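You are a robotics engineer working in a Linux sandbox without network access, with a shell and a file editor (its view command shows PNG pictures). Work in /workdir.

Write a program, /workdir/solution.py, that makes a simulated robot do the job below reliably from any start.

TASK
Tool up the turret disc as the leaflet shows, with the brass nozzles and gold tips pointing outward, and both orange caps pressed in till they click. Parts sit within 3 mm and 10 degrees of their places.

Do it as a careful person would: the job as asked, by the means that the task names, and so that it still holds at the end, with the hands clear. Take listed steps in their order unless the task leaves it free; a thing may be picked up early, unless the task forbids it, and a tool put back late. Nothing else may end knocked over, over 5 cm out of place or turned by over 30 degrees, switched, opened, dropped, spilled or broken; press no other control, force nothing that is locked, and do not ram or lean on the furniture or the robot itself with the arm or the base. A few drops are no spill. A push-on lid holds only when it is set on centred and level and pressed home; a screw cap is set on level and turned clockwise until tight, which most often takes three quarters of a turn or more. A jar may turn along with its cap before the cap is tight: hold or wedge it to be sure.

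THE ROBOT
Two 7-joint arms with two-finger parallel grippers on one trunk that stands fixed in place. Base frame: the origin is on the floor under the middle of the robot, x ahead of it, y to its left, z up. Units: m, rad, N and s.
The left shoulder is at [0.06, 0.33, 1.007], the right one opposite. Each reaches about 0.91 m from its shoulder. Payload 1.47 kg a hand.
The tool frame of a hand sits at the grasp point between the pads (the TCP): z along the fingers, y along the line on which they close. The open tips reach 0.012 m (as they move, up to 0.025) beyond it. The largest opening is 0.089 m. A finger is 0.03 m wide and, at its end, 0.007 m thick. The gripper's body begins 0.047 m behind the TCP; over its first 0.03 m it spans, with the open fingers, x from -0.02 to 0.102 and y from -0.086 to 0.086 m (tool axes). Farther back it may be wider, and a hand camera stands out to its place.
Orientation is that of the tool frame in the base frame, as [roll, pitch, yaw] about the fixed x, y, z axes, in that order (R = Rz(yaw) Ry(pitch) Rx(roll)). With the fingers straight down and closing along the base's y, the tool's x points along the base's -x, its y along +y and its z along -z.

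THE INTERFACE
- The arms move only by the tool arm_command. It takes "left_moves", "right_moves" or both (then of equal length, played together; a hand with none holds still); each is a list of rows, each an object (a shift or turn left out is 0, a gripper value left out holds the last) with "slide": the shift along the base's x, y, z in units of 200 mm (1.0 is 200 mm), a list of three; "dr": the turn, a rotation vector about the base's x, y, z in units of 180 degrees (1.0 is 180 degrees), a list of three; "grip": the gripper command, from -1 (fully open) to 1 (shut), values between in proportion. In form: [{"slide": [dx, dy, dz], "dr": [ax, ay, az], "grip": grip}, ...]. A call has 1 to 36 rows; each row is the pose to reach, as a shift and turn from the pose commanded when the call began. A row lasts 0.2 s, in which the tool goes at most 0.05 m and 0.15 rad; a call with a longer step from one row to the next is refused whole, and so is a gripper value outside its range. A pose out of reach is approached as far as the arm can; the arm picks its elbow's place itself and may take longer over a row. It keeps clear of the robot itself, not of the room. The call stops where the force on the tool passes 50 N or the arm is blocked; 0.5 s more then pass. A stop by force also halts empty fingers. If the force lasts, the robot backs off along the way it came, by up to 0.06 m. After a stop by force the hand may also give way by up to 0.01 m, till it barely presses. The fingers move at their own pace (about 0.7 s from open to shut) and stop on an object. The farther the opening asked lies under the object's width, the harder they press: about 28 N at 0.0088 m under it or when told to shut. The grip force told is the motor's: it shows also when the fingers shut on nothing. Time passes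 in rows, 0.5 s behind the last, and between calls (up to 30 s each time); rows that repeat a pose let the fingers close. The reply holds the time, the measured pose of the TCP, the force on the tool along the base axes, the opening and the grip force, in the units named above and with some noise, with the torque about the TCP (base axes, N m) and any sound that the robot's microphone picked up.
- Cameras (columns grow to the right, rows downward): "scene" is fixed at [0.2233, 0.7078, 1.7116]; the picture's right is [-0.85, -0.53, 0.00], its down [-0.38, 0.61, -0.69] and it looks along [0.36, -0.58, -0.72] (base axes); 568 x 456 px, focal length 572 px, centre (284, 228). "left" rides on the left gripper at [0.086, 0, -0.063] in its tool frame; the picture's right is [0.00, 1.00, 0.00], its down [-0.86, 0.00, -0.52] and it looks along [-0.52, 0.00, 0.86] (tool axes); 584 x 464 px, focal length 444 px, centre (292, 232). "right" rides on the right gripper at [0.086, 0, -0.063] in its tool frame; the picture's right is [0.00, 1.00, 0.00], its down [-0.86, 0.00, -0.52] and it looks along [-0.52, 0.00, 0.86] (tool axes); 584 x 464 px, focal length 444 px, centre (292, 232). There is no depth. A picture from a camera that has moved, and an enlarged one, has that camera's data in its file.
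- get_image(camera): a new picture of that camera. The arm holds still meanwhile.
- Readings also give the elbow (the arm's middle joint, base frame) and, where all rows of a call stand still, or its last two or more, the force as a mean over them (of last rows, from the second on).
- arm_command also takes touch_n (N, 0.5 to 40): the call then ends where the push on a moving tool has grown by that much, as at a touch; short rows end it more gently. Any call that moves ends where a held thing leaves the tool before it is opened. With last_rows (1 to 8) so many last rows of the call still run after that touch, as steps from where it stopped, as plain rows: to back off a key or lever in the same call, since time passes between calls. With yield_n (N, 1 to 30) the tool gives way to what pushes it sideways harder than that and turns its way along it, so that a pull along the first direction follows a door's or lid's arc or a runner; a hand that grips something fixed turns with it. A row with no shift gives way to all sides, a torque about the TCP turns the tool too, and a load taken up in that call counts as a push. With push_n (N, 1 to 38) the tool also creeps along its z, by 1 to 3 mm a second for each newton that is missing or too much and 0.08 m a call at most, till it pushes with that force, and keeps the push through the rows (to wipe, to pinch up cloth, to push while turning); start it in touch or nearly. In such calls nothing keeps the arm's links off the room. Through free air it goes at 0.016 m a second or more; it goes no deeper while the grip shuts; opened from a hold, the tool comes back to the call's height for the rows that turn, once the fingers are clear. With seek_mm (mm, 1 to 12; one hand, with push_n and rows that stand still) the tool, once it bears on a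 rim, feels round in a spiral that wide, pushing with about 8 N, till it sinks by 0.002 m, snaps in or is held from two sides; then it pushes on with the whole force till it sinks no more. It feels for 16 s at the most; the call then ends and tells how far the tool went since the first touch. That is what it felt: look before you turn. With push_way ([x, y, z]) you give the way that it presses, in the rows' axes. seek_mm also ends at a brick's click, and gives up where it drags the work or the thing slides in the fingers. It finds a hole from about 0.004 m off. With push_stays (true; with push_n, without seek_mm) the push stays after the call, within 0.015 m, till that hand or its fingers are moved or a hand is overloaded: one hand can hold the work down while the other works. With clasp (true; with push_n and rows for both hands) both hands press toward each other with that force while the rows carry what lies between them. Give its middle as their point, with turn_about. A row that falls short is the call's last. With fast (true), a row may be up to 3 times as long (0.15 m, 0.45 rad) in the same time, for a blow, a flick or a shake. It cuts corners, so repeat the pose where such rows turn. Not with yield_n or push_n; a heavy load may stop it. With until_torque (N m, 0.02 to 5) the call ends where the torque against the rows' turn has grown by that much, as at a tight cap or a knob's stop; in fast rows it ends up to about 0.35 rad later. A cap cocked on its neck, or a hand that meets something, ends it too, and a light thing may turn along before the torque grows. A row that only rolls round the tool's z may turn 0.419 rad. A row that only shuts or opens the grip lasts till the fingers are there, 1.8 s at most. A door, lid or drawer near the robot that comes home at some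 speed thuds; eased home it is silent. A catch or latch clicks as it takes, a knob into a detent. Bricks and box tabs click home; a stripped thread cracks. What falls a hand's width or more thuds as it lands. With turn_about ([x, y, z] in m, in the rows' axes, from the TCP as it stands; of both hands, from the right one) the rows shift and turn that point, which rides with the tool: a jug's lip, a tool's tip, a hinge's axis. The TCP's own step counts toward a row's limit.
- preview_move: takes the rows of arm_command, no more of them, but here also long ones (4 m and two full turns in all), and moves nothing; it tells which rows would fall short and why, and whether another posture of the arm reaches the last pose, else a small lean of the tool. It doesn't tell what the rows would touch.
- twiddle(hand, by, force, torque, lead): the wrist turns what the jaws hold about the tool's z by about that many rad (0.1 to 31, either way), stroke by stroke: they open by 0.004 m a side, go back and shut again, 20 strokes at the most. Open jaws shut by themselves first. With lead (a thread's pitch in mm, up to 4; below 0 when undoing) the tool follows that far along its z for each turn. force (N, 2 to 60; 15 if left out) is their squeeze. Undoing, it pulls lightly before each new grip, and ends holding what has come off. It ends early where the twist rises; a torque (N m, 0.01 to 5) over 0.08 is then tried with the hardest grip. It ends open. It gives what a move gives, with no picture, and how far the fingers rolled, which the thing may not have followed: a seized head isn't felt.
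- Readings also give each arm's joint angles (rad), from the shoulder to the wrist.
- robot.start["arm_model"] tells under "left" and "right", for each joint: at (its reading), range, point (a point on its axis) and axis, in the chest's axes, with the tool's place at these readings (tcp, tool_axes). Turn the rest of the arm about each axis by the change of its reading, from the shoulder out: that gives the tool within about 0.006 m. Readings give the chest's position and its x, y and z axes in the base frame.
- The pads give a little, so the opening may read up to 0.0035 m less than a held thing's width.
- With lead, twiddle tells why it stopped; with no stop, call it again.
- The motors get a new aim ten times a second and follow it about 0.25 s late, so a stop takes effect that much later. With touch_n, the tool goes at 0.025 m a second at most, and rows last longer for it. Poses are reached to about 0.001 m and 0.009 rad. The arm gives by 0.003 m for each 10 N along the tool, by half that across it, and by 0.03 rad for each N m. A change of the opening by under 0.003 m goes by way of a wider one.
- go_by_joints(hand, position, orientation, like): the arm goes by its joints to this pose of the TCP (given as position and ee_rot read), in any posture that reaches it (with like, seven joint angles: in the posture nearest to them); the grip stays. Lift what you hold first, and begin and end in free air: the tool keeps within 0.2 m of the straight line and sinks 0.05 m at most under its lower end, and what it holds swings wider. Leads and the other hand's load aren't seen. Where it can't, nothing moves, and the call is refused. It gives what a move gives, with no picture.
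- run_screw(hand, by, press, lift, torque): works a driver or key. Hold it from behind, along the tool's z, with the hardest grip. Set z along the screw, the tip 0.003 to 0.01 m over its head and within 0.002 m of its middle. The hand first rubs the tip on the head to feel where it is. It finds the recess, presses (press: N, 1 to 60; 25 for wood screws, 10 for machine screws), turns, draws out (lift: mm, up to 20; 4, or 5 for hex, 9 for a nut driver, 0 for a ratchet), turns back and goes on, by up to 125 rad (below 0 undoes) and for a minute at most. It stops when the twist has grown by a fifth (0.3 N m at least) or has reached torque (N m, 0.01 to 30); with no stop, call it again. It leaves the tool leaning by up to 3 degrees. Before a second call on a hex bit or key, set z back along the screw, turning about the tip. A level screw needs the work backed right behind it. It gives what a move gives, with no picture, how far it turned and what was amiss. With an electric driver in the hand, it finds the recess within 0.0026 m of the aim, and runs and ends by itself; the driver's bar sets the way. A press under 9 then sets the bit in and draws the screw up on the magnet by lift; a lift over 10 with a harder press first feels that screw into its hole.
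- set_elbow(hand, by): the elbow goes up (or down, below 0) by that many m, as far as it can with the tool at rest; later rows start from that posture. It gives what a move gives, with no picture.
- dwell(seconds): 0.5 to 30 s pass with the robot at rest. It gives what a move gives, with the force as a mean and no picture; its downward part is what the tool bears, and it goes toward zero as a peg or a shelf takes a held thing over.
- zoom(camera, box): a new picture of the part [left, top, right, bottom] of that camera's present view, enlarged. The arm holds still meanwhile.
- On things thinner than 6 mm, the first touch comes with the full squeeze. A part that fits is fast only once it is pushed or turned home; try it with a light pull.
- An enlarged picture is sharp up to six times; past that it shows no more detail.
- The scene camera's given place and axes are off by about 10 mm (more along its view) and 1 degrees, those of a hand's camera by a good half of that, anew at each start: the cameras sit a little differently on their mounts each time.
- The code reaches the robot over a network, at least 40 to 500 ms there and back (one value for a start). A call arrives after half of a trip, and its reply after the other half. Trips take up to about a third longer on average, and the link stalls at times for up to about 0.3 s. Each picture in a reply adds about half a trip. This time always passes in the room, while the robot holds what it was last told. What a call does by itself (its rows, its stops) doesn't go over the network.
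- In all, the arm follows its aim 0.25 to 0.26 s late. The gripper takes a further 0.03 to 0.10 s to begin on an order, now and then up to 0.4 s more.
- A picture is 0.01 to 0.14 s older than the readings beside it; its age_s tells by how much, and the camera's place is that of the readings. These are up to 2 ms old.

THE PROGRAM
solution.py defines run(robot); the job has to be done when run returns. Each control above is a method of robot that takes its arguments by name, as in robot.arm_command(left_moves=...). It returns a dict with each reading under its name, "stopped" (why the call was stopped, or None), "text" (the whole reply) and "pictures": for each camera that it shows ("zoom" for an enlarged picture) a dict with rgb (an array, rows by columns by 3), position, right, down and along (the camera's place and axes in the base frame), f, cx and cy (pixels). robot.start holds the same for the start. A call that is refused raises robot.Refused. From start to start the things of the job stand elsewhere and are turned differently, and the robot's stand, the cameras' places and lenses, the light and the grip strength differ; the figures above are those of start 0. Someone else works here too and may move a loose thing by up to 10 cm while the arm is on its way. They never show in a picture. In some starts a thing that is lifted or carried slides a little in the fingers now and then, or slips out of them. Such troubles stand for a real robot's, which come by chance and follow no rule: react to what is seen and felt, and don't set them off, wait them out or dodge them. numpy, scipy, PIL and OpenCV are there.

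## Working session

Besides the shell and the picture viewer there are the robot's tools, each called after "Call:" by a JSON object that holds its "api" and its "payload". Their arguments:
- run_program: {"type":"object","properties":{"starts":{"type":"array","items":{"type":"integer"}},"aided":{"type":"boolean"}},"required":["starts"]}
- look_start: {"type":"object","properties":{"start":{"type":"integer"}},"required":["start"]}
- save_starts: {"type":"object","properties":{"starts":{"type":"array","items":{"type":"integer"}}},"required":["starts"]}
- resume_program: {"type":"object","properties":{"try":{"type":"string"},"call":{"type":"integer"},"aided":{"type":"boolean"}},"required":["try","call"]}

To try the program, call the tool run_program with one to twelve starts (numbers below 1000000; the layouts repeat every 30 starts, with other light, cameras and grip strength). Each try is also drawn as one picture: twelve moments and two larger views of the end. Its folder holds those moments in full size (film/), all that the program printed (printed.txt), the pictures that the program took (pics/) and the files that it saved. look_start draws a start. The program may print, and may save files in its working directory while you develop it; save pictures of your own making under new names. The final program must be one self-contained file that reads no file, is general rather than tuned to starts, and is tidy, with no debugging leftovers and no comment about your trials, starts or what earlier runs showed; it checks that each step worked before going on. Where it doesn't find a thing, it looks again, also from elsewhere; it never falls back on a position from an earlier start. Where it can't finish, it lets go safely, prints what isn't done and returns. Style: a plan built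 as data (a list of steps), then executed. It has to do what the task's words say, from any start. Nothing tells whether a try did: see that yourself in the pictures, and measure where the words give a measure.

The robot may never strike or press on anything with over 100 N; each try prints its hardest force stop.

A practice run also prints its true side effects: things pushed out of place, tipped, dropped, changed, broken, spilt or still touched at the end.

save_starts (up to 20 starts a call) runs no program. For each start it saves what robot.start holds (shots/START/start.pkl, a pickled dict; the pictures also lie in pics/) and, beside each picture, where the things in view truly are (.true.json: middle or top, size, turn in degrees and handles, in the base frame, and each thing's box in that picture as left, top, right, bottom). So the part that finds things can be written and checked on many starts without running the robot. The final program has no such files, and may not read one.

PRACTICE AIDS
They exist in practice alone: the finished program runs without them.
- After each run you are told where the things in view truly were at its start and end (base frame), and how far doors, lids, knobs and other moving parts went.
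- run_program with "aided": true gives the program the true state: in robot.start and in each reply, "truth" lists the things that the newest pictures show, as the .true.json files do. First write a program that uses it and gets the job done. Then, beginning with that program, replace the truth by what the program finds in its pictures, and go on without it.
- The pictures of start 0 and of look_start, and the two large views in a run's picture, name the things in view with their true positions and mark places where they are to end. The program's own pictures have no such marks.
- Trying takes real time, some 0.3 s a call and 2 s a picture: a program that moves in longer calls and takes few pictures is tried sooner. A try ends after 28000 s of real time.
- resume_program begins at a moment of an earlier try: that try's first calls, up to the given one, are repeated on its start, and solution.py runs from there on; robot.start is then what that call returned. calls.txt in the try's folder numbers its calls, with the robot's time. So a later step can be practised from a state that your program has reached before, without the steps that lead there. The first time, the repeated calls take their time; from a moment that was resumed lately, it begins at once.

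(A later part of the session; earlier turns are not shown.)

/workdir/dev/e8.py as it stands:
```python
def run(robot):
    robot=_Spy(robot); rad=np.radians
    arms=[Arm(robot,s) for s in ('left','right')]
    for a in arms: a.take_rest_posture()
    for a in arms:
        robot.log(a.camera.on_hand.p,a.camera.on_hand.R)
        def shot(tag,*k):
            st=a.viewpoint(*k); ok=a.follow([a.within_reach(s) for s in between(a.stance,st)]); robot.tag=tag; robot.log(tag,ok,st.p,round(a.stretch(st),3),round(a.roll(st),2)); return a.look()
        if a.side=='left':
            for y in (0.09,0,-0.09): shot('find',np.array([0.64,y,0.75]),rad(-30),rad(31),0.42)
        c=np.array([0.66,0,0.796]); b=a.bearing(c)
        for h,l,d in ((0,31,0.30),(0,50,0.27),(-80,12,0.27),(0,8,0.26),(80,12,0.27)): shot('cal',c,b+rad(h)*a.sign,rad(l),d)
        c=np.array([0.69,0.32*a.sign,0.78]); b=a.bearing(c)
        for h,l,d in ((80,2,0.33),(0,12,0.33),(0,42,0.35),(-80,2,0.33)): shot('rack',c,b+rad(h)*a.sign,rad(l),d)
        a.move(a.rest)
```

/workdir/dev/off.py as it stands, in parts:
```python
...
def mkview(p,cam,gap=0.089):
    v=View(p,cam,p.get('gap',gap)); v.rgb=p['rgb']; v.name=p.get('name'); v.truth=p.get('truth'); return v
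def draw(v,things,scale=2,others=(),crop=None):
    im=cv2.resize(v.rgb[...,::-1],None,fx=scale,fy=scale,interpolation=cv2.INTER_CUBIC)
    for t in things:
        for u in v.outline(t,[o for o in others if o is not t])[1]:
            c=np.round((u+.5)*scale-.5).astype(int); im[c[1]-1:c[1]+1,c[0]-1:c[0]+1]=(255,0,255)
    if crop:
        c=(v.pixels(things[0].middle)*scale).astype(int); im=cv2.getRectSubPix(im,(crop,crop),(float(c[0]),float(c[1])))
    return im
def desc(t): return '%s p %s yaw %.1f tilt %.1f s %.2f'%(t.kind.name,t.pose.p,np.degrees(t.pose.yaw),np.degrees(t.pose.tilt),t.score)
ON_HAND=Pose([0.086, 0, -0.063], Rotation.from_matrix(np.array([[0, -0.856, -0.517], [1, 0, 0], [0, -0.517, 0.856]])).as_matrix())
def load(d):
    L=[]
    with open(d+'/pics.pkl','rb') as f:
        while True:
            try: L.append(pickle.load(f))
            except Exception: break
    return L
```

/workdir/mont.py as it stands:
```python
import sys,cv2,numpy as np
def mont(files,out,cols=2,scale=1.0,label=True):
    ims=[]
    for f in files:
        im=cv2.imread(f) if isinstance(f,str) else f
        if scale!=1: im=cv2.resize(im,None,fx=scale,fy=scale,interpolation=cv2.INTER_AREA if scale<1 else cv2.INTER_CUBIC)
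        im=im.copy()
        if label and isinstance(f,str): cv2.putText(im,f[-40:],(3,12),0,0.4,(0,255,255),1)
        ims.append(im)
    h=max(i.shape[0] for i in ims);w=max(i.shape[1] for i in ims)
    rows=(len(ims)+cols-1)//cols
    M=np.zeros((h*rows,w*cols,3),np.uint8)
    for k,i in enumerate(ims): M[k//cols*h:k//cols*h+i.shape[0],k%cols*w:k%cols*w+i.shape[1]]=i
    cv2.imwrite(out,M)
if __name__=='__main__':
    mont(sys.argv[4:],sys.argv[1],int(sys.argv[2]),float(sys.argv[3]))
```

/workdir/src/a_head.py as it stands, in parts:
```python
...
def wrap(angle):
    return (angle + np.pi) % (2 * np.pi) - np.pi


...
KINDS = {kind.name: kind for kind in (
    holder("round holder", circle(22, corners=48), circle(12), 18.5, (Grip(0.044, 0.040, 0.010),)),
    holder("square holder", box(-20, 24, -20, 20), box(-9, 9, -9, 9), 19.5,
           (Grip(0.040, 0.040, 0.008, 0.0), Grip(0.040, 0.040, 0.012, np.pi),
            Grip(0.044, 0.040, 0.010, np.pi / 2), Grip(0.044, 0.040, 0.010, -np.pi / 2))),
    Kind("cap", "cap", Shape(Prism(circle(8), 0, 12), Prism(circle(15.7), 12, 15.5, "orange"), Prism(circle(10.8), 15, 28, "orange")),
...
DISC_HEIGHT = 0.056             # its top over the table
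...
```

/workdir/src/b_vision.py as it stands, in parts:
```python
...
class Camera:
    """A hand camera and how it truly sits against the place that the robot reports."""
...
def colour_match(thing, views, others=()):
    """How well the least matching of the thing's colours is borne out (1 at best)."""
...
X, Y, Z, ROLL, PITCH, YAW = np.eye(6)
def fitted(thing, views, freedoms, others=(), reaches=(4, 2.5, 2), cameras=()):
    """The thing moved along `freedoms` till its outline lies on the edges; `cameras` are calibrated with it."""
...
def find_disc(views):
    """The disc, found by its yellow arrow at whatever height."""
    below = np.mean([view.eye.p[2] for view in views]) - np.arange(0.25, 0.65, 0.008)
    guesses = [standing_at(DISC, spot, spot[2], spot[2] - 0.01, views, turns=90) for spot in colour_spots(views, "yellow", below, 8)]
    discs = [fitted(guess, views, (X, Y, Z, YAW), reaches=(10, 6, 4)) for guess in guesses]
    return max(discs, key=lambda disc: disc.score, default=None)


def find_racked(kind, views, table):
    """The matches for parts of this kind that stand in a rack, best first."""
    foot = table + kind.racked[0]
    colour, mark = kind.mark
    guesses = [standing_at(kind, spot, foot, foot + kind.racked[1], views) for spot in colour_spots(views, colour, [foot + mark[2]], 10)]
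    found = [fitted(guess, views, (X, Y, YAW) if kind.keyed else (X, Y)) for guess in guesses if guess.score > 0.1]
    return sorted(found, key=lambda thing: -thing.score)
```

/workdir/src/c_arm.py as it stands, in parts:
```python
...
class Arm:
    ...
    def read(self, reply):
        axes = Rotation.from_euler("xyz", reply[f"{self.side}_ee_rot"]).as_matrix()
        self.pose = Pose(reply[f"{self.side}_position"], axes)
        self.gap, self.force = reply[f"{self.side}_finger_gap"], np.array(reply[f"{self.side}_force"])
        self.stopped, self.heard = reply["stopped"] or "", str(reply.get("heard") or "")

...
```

View /workdir/pics/m1.png

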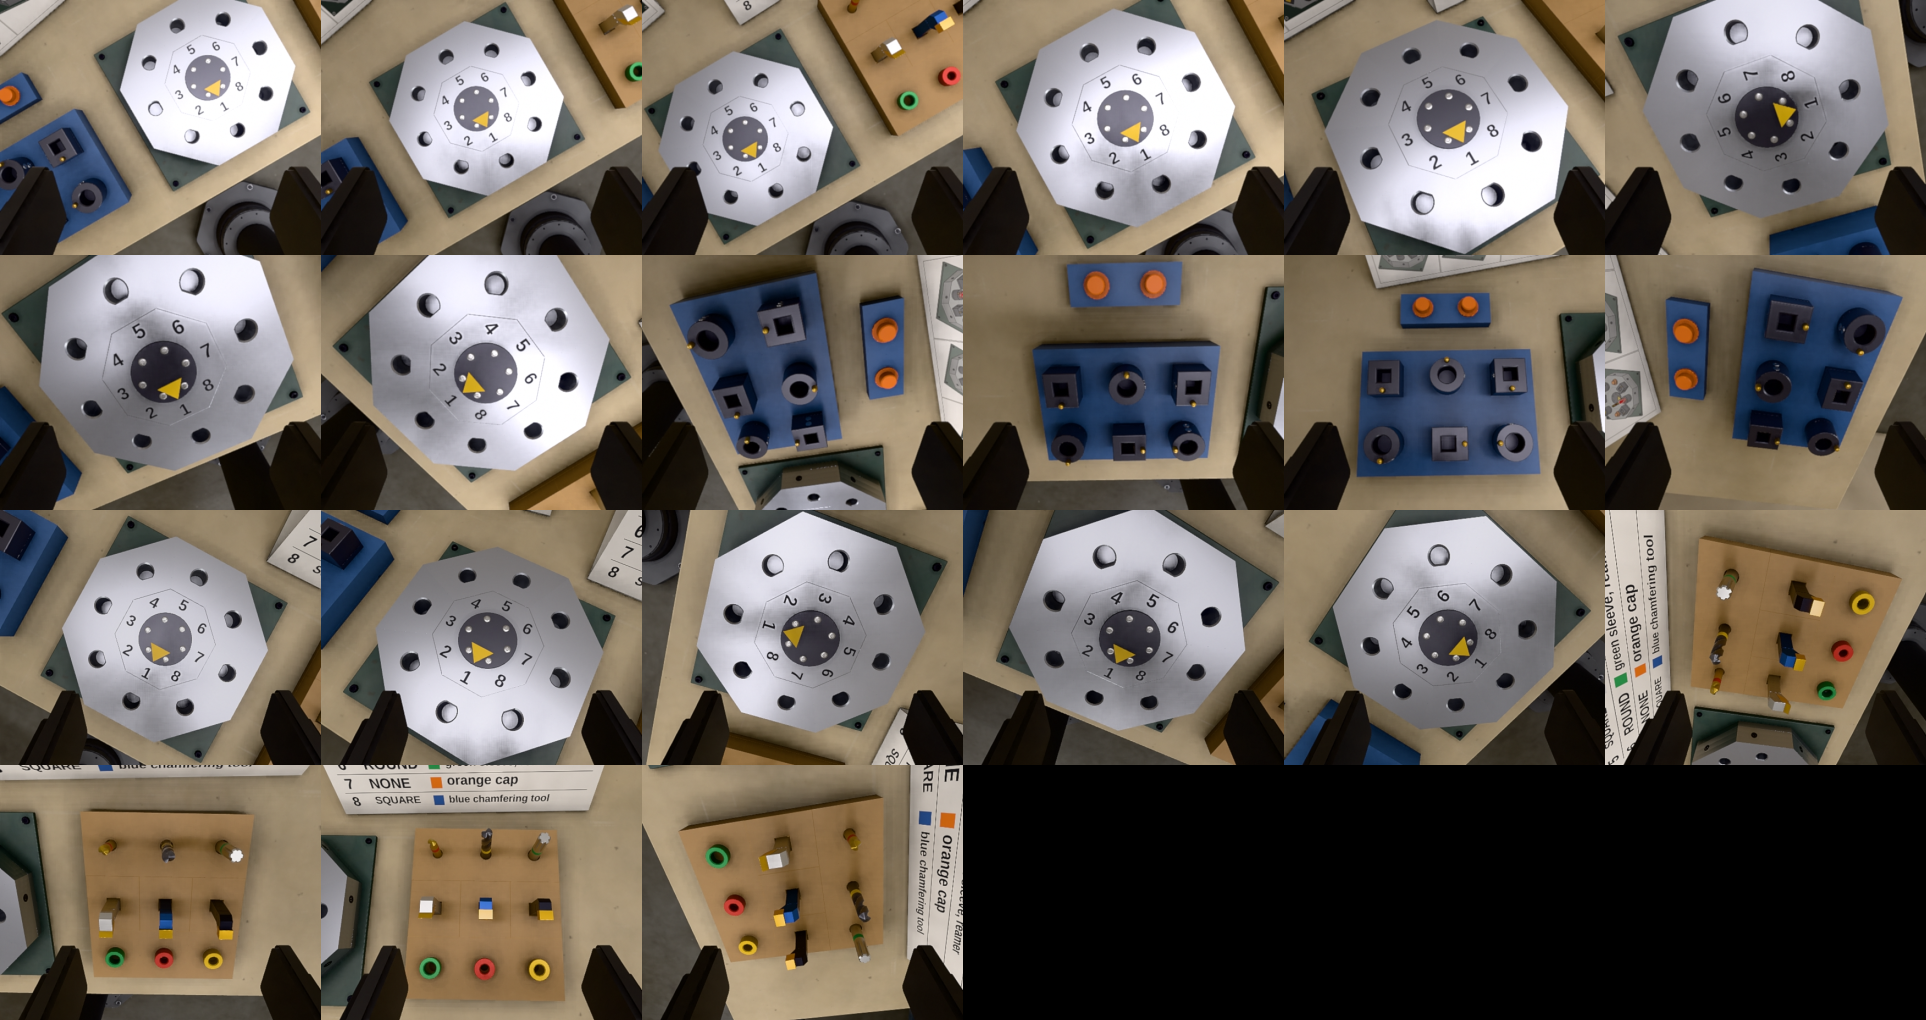

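```bash
cd /workdir; cat > dev/t2.py <<'E'
exec(open('/workdir/dev/off.py').read())
TRUE={'round holder':[(0.5978,0.40,180),(0.5978,0.24,90),(0.6826,0.32,0)],'square holder':[(0.5978,0.32,-90),(0.6826,0.24,180),(0.6826,0.40,180)],'cap':[(0.8,0.285,0),(0.8,0.355,0)],
'red sleeve':[(0.585,-0.32,0)],'yellow sleeve':[(0.585,-0.395,0)],'green sleeve':[(0.585,-0.245,0)],'spot drill':[(0.755,-0.245,0)],'twist drill':[(0.755,-0.32,0)],'reamer':[(0.755,-0.395,0)],
'roughing tool':[(0.67,-0.395,180)],'finishing tool':[(0.67,-0.245,180)],'chamfering tool':[(0.67,-0.32,180)]}
for d in sys.argv[1:]:
    L=load(d); C={s:Camera(ON_HAND) for s in('left','right')}
    V=[mkview(p,C[p['side']]) for p in L[:21]]; t0=time.time()
    disc=find_disc(V[:3]); print(desc(disc),time.time()-t0)
    disc=fitted(disc,V[:8],(X,Y,Z,YAW),reaches=(16,10,6,3,2),cameras=[C['left']]); print(desc(disc),C['left'].mount,time.time()-t0)
    fitted(disc,V[12:17],np.zeros((0,6)),reaches=(20,12,6,3),cameras=[C['right']])
    disc=fitted(disc,V[:8]+V[12:17],(X,Y,Z,YAW),reaches=(2,2),cameras=list(C.values())); print(desc(disc),C['left'].mount,C['right'].mount,time.time()-t0)
    F=[]
    for kind in KINDS.values():
        t0=time.time(); vs=V[8:12] if kind.stage in('holder','cap') else V[17:21]
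        r=find_racked(kind,vs,disc.pose.p[2]-DISC_HEIGHT); out=[]
        for t in r[:len(TRUE[kind.name])+2]:
            T=min(TRUE[kind.name],key=lambda a:np.hypot(*(t.pose.p[:2]-a[:2]))); e=(t.pose.p[:2]-T[:2])*1e3
            out.append('%.2f/%.2f '%(t.score,colour_match(t,vs))+('[%.1f %.1f %.1f]'%(*e,np.degrees(wrap(t.pose.yaw-np.radians(T[2])))) if np.hypot(*e)<10 else 'x'))
        print('%-16s'%kind.name,round(time.time()-t0,1),' | '.join(out))
        F+=r[:len(TRUE[kind.name])]
    mont([draw(v,F,1.5,F) for v in (V[8],V[10],V[17],V[20])],'pics/m1.png',2)
E
python dev/t2.py runs/012_start1 runs/012_start0
```

```text
disc p [ 0.6676 -0.0096  0.8027] yaw -179.9 tilt 0.0 s 0.80 5.637514114379883
disc p [ 0.6691 -0.0099  0.7958] yaw -179.9 tilt 0.0 s 0.57 [ 0.0018 -0.0044  0.007  -0.0075 -0.0056 -0.    ] 6.3494791984558105
disc p [ 0.6685 -0.0104  0.7955] yaw -179.9 tilt 0.0 s 0.55 [ 0.0027 -0.0039  0.0073 -0.0071 -0.0059  0.0002] [ 0.0057 -0.0033 -0.0121  0.0089  0.0058  0.0001] 7.22074556350708
round holder     1.3 0.18/0.23 x | 0.13/0.22 x | 0.08/0.17 x | 0.06/0.19 x
square holder    1.4 0.22/0.25 x | 0.16/0.19 x | 0.10/0.22 x | 0.03/0.12 x
cap              0.2 0.39/0.57 x | 0.38/0.63 x
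red sleeve       0.1 0.42/0.64 x
yellow sleeve    0.4 0.46/0.66 x | 0.06/0.20 x | 0.05/0.18 x
green sleeve     0.1 0.40/0.57 x
spot drill       0.1 0.18/0.54 x
twist drill      0.7 0.25/0.28 x | 0.25/0.28 x | 0.22/0.26 x
reamer           0.0 
roughing tool    2.4 0.27/0.37 x | 0.11/0.26 x | 0.06/0.19 x
finishing tool   2.4 0.21/0.33 x | 0.21/0.40 x | 0.07/0.30 x
chamfering tool  1.8 0.08/0.14 x | 0.03/0.06 x | 0.00/0.00 x
disc p [ 0.682  -0.257   0.7864] yaw 131.5 tilt 0.0 s 0.11 5.560395002365112
disc p [ 0.6825 -0.2449  0.7889] yaw 132.7 tilt 0.0 s 0.15 [ 0.0088  0.0268  0.0149  0.0695 -0.042   0.0082] 5.82689905166626
disc p [ 0.6827 -0.2451  0.7894] yaw 132.7 tilt 0.0 s 0.14 [ 0.0103  0.0278  0.0143  0.0721 -0.0458  0.0091] [ 0.0197 -0.0104  0.0099 -0.0116 -0.0455  0.0496] 6.111208200454712
round holder     1.3 0.31/0.32 [0.1 4.5 -14.1] | 0.30/0.29 [0.2 3.3 -2.5] | 0.25/0.26 [1.9 -1.0 0.0] | 0.16/0.24 x | 0.16/0.25 x
square holder    1.3 0.27/0.24 [1.8 0.3 0.6] | 0.24/0.25 [0.2 1.7 0.3] | 0.14/0.24 x | 0.11/0.10 [-2.9 0.6 -1.2] | 0.10/0.23 x
cap              0.1 0.57/0.76 [2.3 -0.7 0.0] | 0.51/0.68 [-0.1 -1.1 0.0]
red sleeve       0.1 0.57/0.69 [2.5 0.9 0.0]
yellow sleeve    0.4 0.56/0.78 [-0.8 3.9 0.0] | 0.15/0.34 x | 0.12/0.31 x
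green sleeve     0.2 0.56/0.68 [3.7 2.1 0.0] | 0.02/0.03 x
spot drill       0.1 0.30/1.00 x
twist drill      0.4 0.43/0.94 x | 0.32/0.83 [0.1 -5.5 0.0] | 0.26/0.33 x
reamer           0.1 0.14/0.93 x
roughing tool    1.8 0.43/0.41 x | 0.38/0.44 [-1.6 -1.0 -1.9] | 0.25/0.40 x
finishing tool   1.9 0.29/0.40 [2.5 -4.0 -4.0] | 0.18/0.18 x | 0.15/0.18 x
chamfering tool  1.9 0.44/0.44 [2.8 -2.7 -2.4] | 0.00/0.01 x | 0.00/0.00 x
```

```bash
cd /workdir; sed -i 's/(0,50,0.27)/(0,44,0.27)/; s/(0,42,0.35)/(0,40,0.35)/' dev/e8.py; cat src/[a-z]_*.py dev/harness.py dev/e8.py > solution.py
```

```text
(no output)
```

Call:
{"api": "run_program", "payload": {"starts": [2,4,6,8,10,12,14,16]}}

```text
start 2: the program ran to its end; ended at 88 s after 46 calls; force stops 0; side effects: none; picture: runs/013_start2/film.png
truly, at the start (base frame, m): round holder middle [0.598, 0.4, 0.781], turned 180.0 degrees; square holder middle [0.598, 0.318, 0.781], turned -90.0 degrees; round holder middle [0.598, 0.24, 0.781], turned 90.0 degrees; square holder middle [0.681, 0.4, 0.781], turned 180.0 degrees; round holder middle [0.683, 0.32, 0.781], turned 0.0 degrees; square holder middle [0.681, 0.24, 0.781], turned 180.0 degrees; red sleeve middle [0.585, -0.32, 0.768], turned -90.0 degrees; spot drill middle [0.755, -0.245, 0.785], turned -90.0 degrees; yellow sleeve middle [0.585, -0.395, 0.768], turned -90.0 degrees; twist drill middle [0.755, -0.32, 0.8], turned -90.0 degrees; green sleeve middle [0.585, -0.245, 0.768], turned -90.0 degrees; reamer middle [0.755, -0.395, 0.793], turned -90.0 degrees; roughing tool middle [0.663, -0.395, 0.79], turned 180.0 degrees; finishing tool middle [0.663, -0.245, 0.79], turned 180.0 degrees; chamfering tool middle [0.663, -0.32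, 0.79], turned 180.0 degrees; blanking cap middle [0.8, 0.355, 0.762], turned 180.0 degrees
truly, at the end (base frame, m): round holder middle [0.598, 0.4, 0.781], turned 180.0 degrees; square holder middle [0.598, 0.318, 0.781], turned -90.0 degrees; round holder middle [0.598, 0.24, 0.781], turned 90.0 degrees; square holder middle [0.681, 0.4, 0.781], turned 180.0 degrees; round holder middle [0.683, 0.32, 0.781], turned 0.0 degrees; square holder middle [0.681, 0.24, 0.781], turned 180.0 degrees; red sleeve middle [0.585, -0.32, 0.768], turned -90.0 degrees; spot drill middle [0.755, -0.245, 0.785], turned -90.0 degrees; yellow sleeve middle [0.585, -0.395, 0.768], turned -90.0 degrees; twist drill middle [0.755, -0.32, 0.8], turned -90.0 degrees; green sleeve middle [0.585, -0.245, 0.768], turned -90.0 degrees; reamer middle [0.755, -0.395, 0.793], turned -90.0 degrees; roughing tool middle [0.663, -0.395, 0.79], turned 180.0 degrees; finishing tool middle [0.663, -0.245, 0.79], turned 180.0 degrees; chamfering tool middle [0.663, -0.32, 0.79], turned 180.0 degrees; blanking cap middle [0.8, 0.355, 0.762], turned 180.0 degrees

start 4: the program ran to its end; ended at 103 s after 46 calls; force stops 0; side effects: none; picture: runs/013_start4/film.png
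truly, at the start (base frame, m): round holder middle [0.598, 0.4, 0.781], turned 180.0 degrees; square holder middle [0.598, 0.318, 0.781], turned -90.0 degrees; round holder middle [0.598, 0.24, 0.781], turned 90.0 degrees; square holder middle [0.681, 0.4, 0.781], turned 180.0 degrees; round holder middle [0.683, 0.32, 0.781], turned 0.0 degrees; square holder middle [0.681, 0.24, 0.781], turned 180.0 degrees; red sleeve middle [0.585, -0.32, 0.768], turned -90.0 degrees; spot drill middle [0.755, -0.245, 0.785], turned -90.0 degrees; yellow sleeve middle [0.585, -0.395, 0.768], turned -90.0 degrees; twist drill middle [0.755, -0.32, 0.8], turned -90.0 degrees; green sleeve middle [0.585, -0.245, 0.768], turned -90.0 degrees; reamer middle [0.755, -0.395, 0.793], turned -90.0 degrees; roughing tool middle [0.663, -0.395, 0.79], turned 180.0 degrees; finishing tool middle [0.663, -0.245, 0.79], turned 180.0 degrees; chamfering tool middle [0.663, -0.32, 0.79], turned 180.0 degrees; blanking cap middle [0.8, 0.355, 0.762], turned 180.0 degrees
truly, at the end (base frame, m): round holder middle [0.598, 0.4, 0.781], turned 180.0 degrees; square holder middle [0.598, 0.318, 0.781], turned -90.0 degrees; round holder middle [0.598, 0.24, 0.781], turned 90.0 degrees; square holder middle [0.681, 0.4, 0.781], turned 180.0 degrees; round holder middle [0.683, 0.32, 0.781], turned 0.0 degrees; square holder middle [0.681, 0.24, 0.781], turned 180.0 degrees; red sleeve middle [0.585, -0.32, 0.768], turned -90.0 degrees; yellow sleeve middle [0.585, -0.395, 0.768], turned -90.0 degrees; twist drill middle [0.755, -0.32, 0.8], turned -90.0 degrees; green sleeve middle [0.585, -0.245, 0.768], turned -90.0 degrees; reamer middle [0.755, -0.395, 0.793], turned -90.0 degrees; roughing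 tool middle [0.663, -0.395, 0.79], turned 180.0 degrees; finishing tool middle [0.663, -0.245, 0.79], turned 180.0 degrees; chamfering tool middle [0.663, -0.32, 0.79], turned 180.0 degrees; blanking cap middle [0.8, 0.355, 0.762], turned 180.0 degrees; blanking cap middle [0.8, 0.285, 0.762], turned 180.0 degrees

start 6: the program ran to its end; ended at 99 s after 46 calls; force stops 0; side effects: none; picture: runs/013_start6/film.png
truly, at the start (base frame, m): round holder middle [0.597, 0.4, 0.781], turned -180.0 degrees; square holder middle [0.597, 0.318, 0.781], turned -90.0 degrees; round holder middle [0.598, 0.24, 0.781], turned 90.0 degrees; square holder middle [0.68, 0.4, 0.781], turned -180.0 degrees; round holder middle [0.682, 0.32, 0.781], turned 0.0 degrees; square holder middle [0.68, 0.24, 0.781], turned -180.0 degrees; red sleeve middle [0.585, -0.32, 0.768], turned -90.0 degrees; spot drill middle [0.755, -0.245, 0.785], turned -90.0 degrees; yellow sleeve middle [0.585, -0.395, 0.768], turned -90.0 degrees; twist drill middle [0.755, -0.32, 0.8], turned -90.0 degrees; green sleeve middle [0.585, -0.245, 0.768], turned -90.0 degrees; reamer middle [0.755, -0.395, 0.793], turned -90.0 degrees; roughing tool middle [0.663, -0.395, 0.79], turned -180.0 degrees; finishing tool middle [0.663, -0.245, 0.79], turned -180.0 degrees; chamfering tool middle [0.663, -0.32, 0.79], turned -180.0 degrees; blanking cap middle [0.8, 0.355, 0.762], turned 180.0 degrees
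truly, at the end (base frame, m): round holder middle [0.597, 0.4, 0.781], turned -180.0 degrees; square holder middle [0.597, 0.318, 0.781], turned -90.0 degrees; round holder middle [0.598, 0.24, 0.781], turned 90.0 degrees; square holder middle [0.68, 0.4, 0.781], turned -180.0 degrees; round holder middle [0.682, 0.32, 0.781], turned 0.0 degrees; square holder middle [0.68, 0.24, 0.781], turned -180.0 degrees; red sleeve middle [0.585, -0.32, 0.768], turned -90.0 degrees; spot drill middle [0.755, -0.245, 0.785], turned -90.0 degrees; yellow sleeve middle [0.585, -0.395, 0.768], turned -90.0 degrees; twist drill middle [0.755, -0.32, 0.8], turned -90.0 degrees; green sleeve middle [0.585, -0.245, 0.768], turned -90.0 degrees; reamer middle [0.755, -0.395, 0.793], turned -90.0 degrees; roughing tool middle [0.663, -0.395, 0.79], turned -180.0 degrees; finishing tool middle [0.663, -0.245, 0.79], turned -180.0 degrees; chamfering tool middle [0.663, -0.32, 0.79], turned -180.0 degrees; blanking cap middle [0.8, 0.355, 0.762], turned 180.0 degrees

start 8: the program ran to its end; ended at 98 s after 46 calls; force stops 0; side effects: none; picture: runs/013_start8/film.png
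truly, at the start (base frame, m): round holder middle [0.598, 0.4, 0.781], turned 180.0 degrees; square holder middle [0.598, 0.318, 0.781], turned -90.0 degrees; round holder middle [0.598, 0.24, 0.781], turned 90.0 degrees; square holder middle [0.681, 0.4, 0.781], turned 180.0 degrees; round holder middle [0.683, 0.32, 0.781], turned 0.0 degrees; square holder middle [0.681, 0.24, 0.781], turned 180.0 degrees; red sleeve middle [0.585, -0.32, 0.768], turned -90.0 degrees; spot drill middle [0.755, -0.245, 0.785], turned -90.0 degrees; yellow sleeve middle [0.585, -0.395, 0.768], turned -90.0 degrees; twist drill middle [0.755, -0.32, 0.8], turned -90.0 degrees; green sleeve middle [0.585, -0.245, 0.768], turned -90.0 degrees; reamer middle [0.755, -0.395, 0.793], turned -90.0 degrees; roughing tool middle [0.663, -0.395, 0.79], turned 180.0 degrees; finishing tool middle [0.663, -0.245, 0.79], turned 180.0 degrees; chamfering tool middle [0.663, -0.32, 0.79], turned 180.0 degrees; blanking cap middle [0.8, 0.355, 0.762], turned 180.0 degrees
truly, at the end (base frame, m): round holder middle [0.598, 0.4, 0.781], turned 180.0 degrees; square holder middle [0.598, 0.318, 0.781], turned -90.0 degrees; round holder middle [0.598, 0.24, 0.781], turned 90.0 degrees; square holder middle [0.681, 0.4, 0.781], turned 180.0 degrees; round holder middle [0.683, 0.32, 0.781], turned 0.0 degrees; square holder middle [0.681, 0.24, 0.781], turned 180.0 degrees; red sleeve middle [0.585, -0.32, 0.768], turned -90.0 degrees; spot drill middle [0.755, -0.245, 0.785], turned -90.0 degrees; yellow sleeve middle [0.585, -0.395, 0.768], turned -90.0 degrees; twist drill middle [0.755, -0.32, 0.8], turned -90.0 degrees; green sleeve middle [0.585, -0.245, 0.768], turned -90.0 degrees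; reamer middle [0.755, -0.395, 0.793], turned -90.0 degrees; roughing tool middle [0.663, -0.395, 0.79], turned 180.0 degrees; finishing tool middle [0.663, -0.245, 0.79], turned 180.0 degrees; chamfering tool middle [0.663, -0.32, 0.79], turned 180.0 degrees; blanking cap middle [0.8, 0.355, 0.762], turned 180.0 degrees

start 10: the program ran to its end; ended at 105 s after 46 calls; force stops 0; side effects: none; picture: runs/013_start10/film.png
truly, at the start (base frame, m): round holder middle [0.598, 0.4, 0.781], turned 180.0 degrees; square holder middle [0.598, 0.318, 0.781], turned -90.0 degrees; round holder middle [0.598, 0.24, 0.781], turned 90.0 degrees; square holder middle [0.681, 0.4, 0.781], turned 180.0 degrees; round holder middle [0.683, 0.32, 0.781], turned 0.0 degrees; square holder middle [0.681, 0.24, 0.781], turned 180.0 degrees; red sleeve middle [0.585, -0.32, 0.768], turned -90.0 degrees; yellow sleeve middle [0.585, -0.395, 0.768], turned -90.0 degrees; twist drill middle [0.755, -0.32, 0.8], turned -90.0 degrees; reamer middle [0.755, -0.395, 0.793], turned -90.0 degrees; roughing tool middle [0.663, -0.395, 0.79], turned 180.0 degrees; chamfering tool middle [0.663, -0.32, 0.79], turned 180.0 degrees; blanking cap middle [0.8, 0.355, 0.762], turned 180.0 degrees; blanking cap middle [0.8, 0.285, 0.762], turned 180.0 degrees
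truly, at the end (base frame, m): round holder middle [0.598, 0.4, 0.781], turned 180.0 degrees; square holder middle [0.598, 0.318, 0.781], turned -90.0 degrees; round holder middle [0.598, 0.24, 0.781], turned 90.0 degrees; square holder middle [0.681, 0.4, 0.781], turned 180.0 degrees; round holder middle [0.683, 0.32, 0.781], turned 0.0 degrees; square holder middle [0.681, 0.24, 0.781], turned 180.0 degrees; red sleeve middle [0.585, -0.32, 0.768], turned -90.0 degrees; spot drill middle [0.755, -0.245, 0.785], turned -90.0 degrees; yellow sleeve middle [0.585, -0.395, 0.768], turned -90.0 degrees; twist drill middle [0.755, -0.32, 0.8], turned -90.0 degrees; green sleeve middle [0.585, -0.245, 0.768], turned -90.0 degrees; reamer middle [0.755, -0.395, 0.793], turned -90.0 degrees; roughing tool middle [0.663, -0.395, 0.79], turned 180.0 degrees; finishing tool middle [0.663, -0.245, 0.79], turned 180.0 degrees; chamfering tool middle [0.663, -0.32, 0.79], turned 180.0 degrees; blanking cap middle [0.8, 0.355, 0.762], turned 180.0 degrees

start 12: the program ran to its end; ended at 110 s after 46 calls; force stops 0; side effects: none; picture: runs/013_start12/film.png
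truly, at the start (base frame, m): round holder middle [0.598, 0.4, 0.781], turned 180.0 degrees; square holder middle [0.598, 0.318, 0.781], turned -90.0 degrees; round holder middle [0.598, 0.24, 0.781], turned 90.0 degrees; square holder middle [0.681, 0.4, 0.781], turned 180.0 degrees; round holder middle [0.683, 0.32, 0.781], turned 0.0 degrees; square holder middle [0.681, 0.24, 0.781], turned 180.0 degrees; red sleeve middle [0.585, -0.32, 0.768], turned -90.0 degrees; spot drill middle [0.755, -0.245, 0.785], turned -90.0 degrees; yellow sleeve middle [0.585, -0.395, 0.768], turned -90.0 degrees; twist drill middle [0.755, -0.32, 0.8], turned -90.0 degrees; green sleeve middle [0.585, -0.245, 0.768], turned -90.0 degrees; reamer middle [0.755, -0.395, 0.793], turned -90.0 degrees; roughing tool middle [0.663, -0.395, 0.79], turned 180.0 degrees; finishing tool middle [0.663, -0.245, 0.79], turned 180.0 degrees; chamfering tool middle [0.663, -0.32, 0.79], turned 180.0 degrees; blanking cap middle [0.8, 0.355, 0.762], turned 180.0 degrees
truly, at the end (base frame, m): round holder middle [0.598, 0.4, 0.781], turned 180.0 degrees; square holder middle [0.598, 0.318, 0.781], turned -90.0 degrees; round holder middle [0.598, 0.24, 0.781], turned 90.0 degrees; square holder middle [0.681, 0.4, 0.781], turned 180.0 degrees; round holder middle [0.683, 0.32, 0.781], turned 0.0 degrees; square holder middle [0.681, 0.24, 0.781], turned 180.0 degrees; red sleeve middle [0.585, -0.32, 0.768], turned -90.0 degrees; spot drill middle [0.755, -0.245, 0.785], turned -90.0 degrees; yellow sleeve middle [0.585, -0.395, 0.768], turned -90.0 degrees; twist drill middle [0.755, -0.32, 0.8], turned -90.0 degrees; green sleeve middle [0.585, -0.245, 0.768], turned -90.0 degrees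; reamer middle [0.755, -0.395, 0.793], turned -90.0 degrees; roughing tool middle [0.663, -0.395, 0.79], turned 180.0 degrees; finishing tool middle [0.663, -0.245, 0.79], turned 180.0 degrees; chamfering tool middle [0.663, -0.32, 0.79], turned 180.0 degrees; blanking cap middle [0.8, 0.355, 0.762], turned 180.0 degrees

start 14: the program ran to its end; ended at 104 s after 46 calls; force stops 0; side effects: none; picture: runs/013_start14/film.png
truly, at the start (base frame, m): round holder middle [0.597, 0.4, 0.781], turned -180.0 degrees; square holder middle [0.597, 0.318, 0.781], turned -90.0 degrees; round holder middle [0.598, 0.24, 0.781], turned 90.0 degrees; square holder middle [0.68, 0.4, 0.781], turned -180.0 degrees; round holder middle [0.682, 0.32, 0.781], turned 0.0 degrees; square holder middle [0.68, 0.24, 0.781], turned -180.0 degrees; red sleeve middle [0.585, -0.32, 0.768], turned -90.0 degrees; spot drill middle [0.755, -0.245, 0.785], turned -90.0 degrees; yellow sleeve middle [0.585, -0.395, 0.768], turned -90.0 degrees; twist drill middle [0.755, -0.32, 0.8], turned -90.0 degrees; green sleeve middle [0.585, -0.245, 0.768], turned -90.0 degrees; reamer middle [0.755, -0.395, 0.793], turned -90.0 degrees; roughing tool middle [0.663, -0.395, 0.79], turned -180.0 degrees; finishing tool middle [0.663, -0.245, 0.79], turned -180.0 degrees; chamfering tool middle [0.663, -0.32, 0.79], turned -180.0 degrees; blanking cap middle [0.8, 0.355, 0.762], turned 180.0 degrees
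truly, at the end (base frame, m): round holder middle [0.597, 0.4, 0.781], turned -180.0 degrees; square holder middle [0.597, 0.318, 0.781], turned -90.0 degrees; round holder middle [0.598, 0.24, 0.781], turned 90.0 degrees; square holder middle [0.68, 0.4, 0.781], turned -180.0 degrees; round holder middle [0.682, 0.32, 0.781], turned 0.0 degrees; square holder middle [0.68, 0.24, 0.781], turned -180.0 degrees; red sleeve middle [0.585, -0.32, 0.768], turned -90.0 degrees; spot drill middle [0.755, -0.245, 0.785], turned -90.0 degrees; yellow sleeve middle [0.585, -0.395, 0.768], turned -90.0 degrees; twist drill middle [0.755, -0.32, 0.8], turned -90.0 degrees; green sleeve middle [0.585, -0.245, 0.768], turned -90.0 degrees; reamer middle [0.755, -0.395, 0.793], turned -90.0 degrees; roughing tool middle [0.663, -0.395, 0.79], turned -180.0 degrees; finishing tool middle [0.663, -0.245, 0.79], turned -180.0 degrees; chamfering tool middle [0.663, -0.32, 0.79], turned -180.0 degrees; blanking cap middle [0.8, 0.355, 0.762], turned 180.0 degrees

start 16: the program ran to its end; ended at 94 s after 46 calls; force stops 0; side effects: none; picture: runs/013_start16/film.png
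truly, at the start (base frame, m): round holder middle [0.598, 0.4, 0.781], turned 180.0 degrees; square holder middle [0.598, 0.318, 0.781], turned -90.0 degrees; round holder middle [0.598, 0.24, 0.781], turned 90.0 degrees; square holder middle [0.681, 0.4, 0.781], turned 180.0 degrees; round holder middle [0.683, 0.32, 0.781], turned 0.0 degrees; square holder middle [0.681, 0.24, 0.781], turned 180.0 degrees; red sleeve middle [0.585, -0.32, 0.768], turned -90.0 degrees; spot drill middle [0.755, -0.245, 0.785], turned -90.0 degrees; yellow sleeve middle [0.585, -0.395, 0.768], turned -90.0 degrees; twist drill middle [0.755, -0.32, 0.8], turned -90.0 degrees; green sleeve middle [0.585, -0.245, 0.768], turned -90.0 degrees; reamer middle [0.755, -0.395, 0.793], turned -90.0 degrees; roughing tool middle [0.663, -0.395, 0.79], turned 180.0 degrees; finishing tool middle [0.663, -0.245, 0.79], turned 180.0 degrees; chamfering tool middle [0.663, -0.32, 0.79], turned 180.0 degrees; blanking cap middle [0.8, 0.355, 0.762], turned 180.0 degrees
truly, at the end (base frame, m): round holder middle [0.598, 0.4, 0.781], turned 180.0 degrees; square holder middle [0.598, 0.318, 0.781], turned -90.0 degrees; round holder middle [0.598, 0.24, 0.781], turned 90.0 degrees; square holder middle [0.681, 0.4, 0.781], turned 180.0 degrees; round holder middle [0.683, 0.32, 0.781], turned 0.0 degrees; square holder middle [0.681, 0.24, 0.781], turned 180.0 degrees; red sleeve middle [0.585, -0.32, 0.768], turned -90.0 degrees; spot drill middle [0.755, -0.245, 0.785], turned -90.0 degrees; yellow sleeve middle [0.585, -0.395, 0.768], turned -90.0 degrees; twist drill middle [0.755, -0.32, 0.8], turned -90.0 degrees; green sleeve middle [0.585, -0.245, 0.768], turned -90.0 degrees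; reamer middle [0.755, -0.395, 0.793], turned -90.0 degrees; roughing tool middle [0.663, -0.395, 0.79], turned 180.0 degrees; finishing tool middle [0.663, -0.245, 0.79], turned 180.0 degrees; chamfering tool middle [0.663, -0.32, 0.79], turned 180.0 degrees; blanking cap middle [0.8, 0.355, 0.762], turned 180.0 degrees
```

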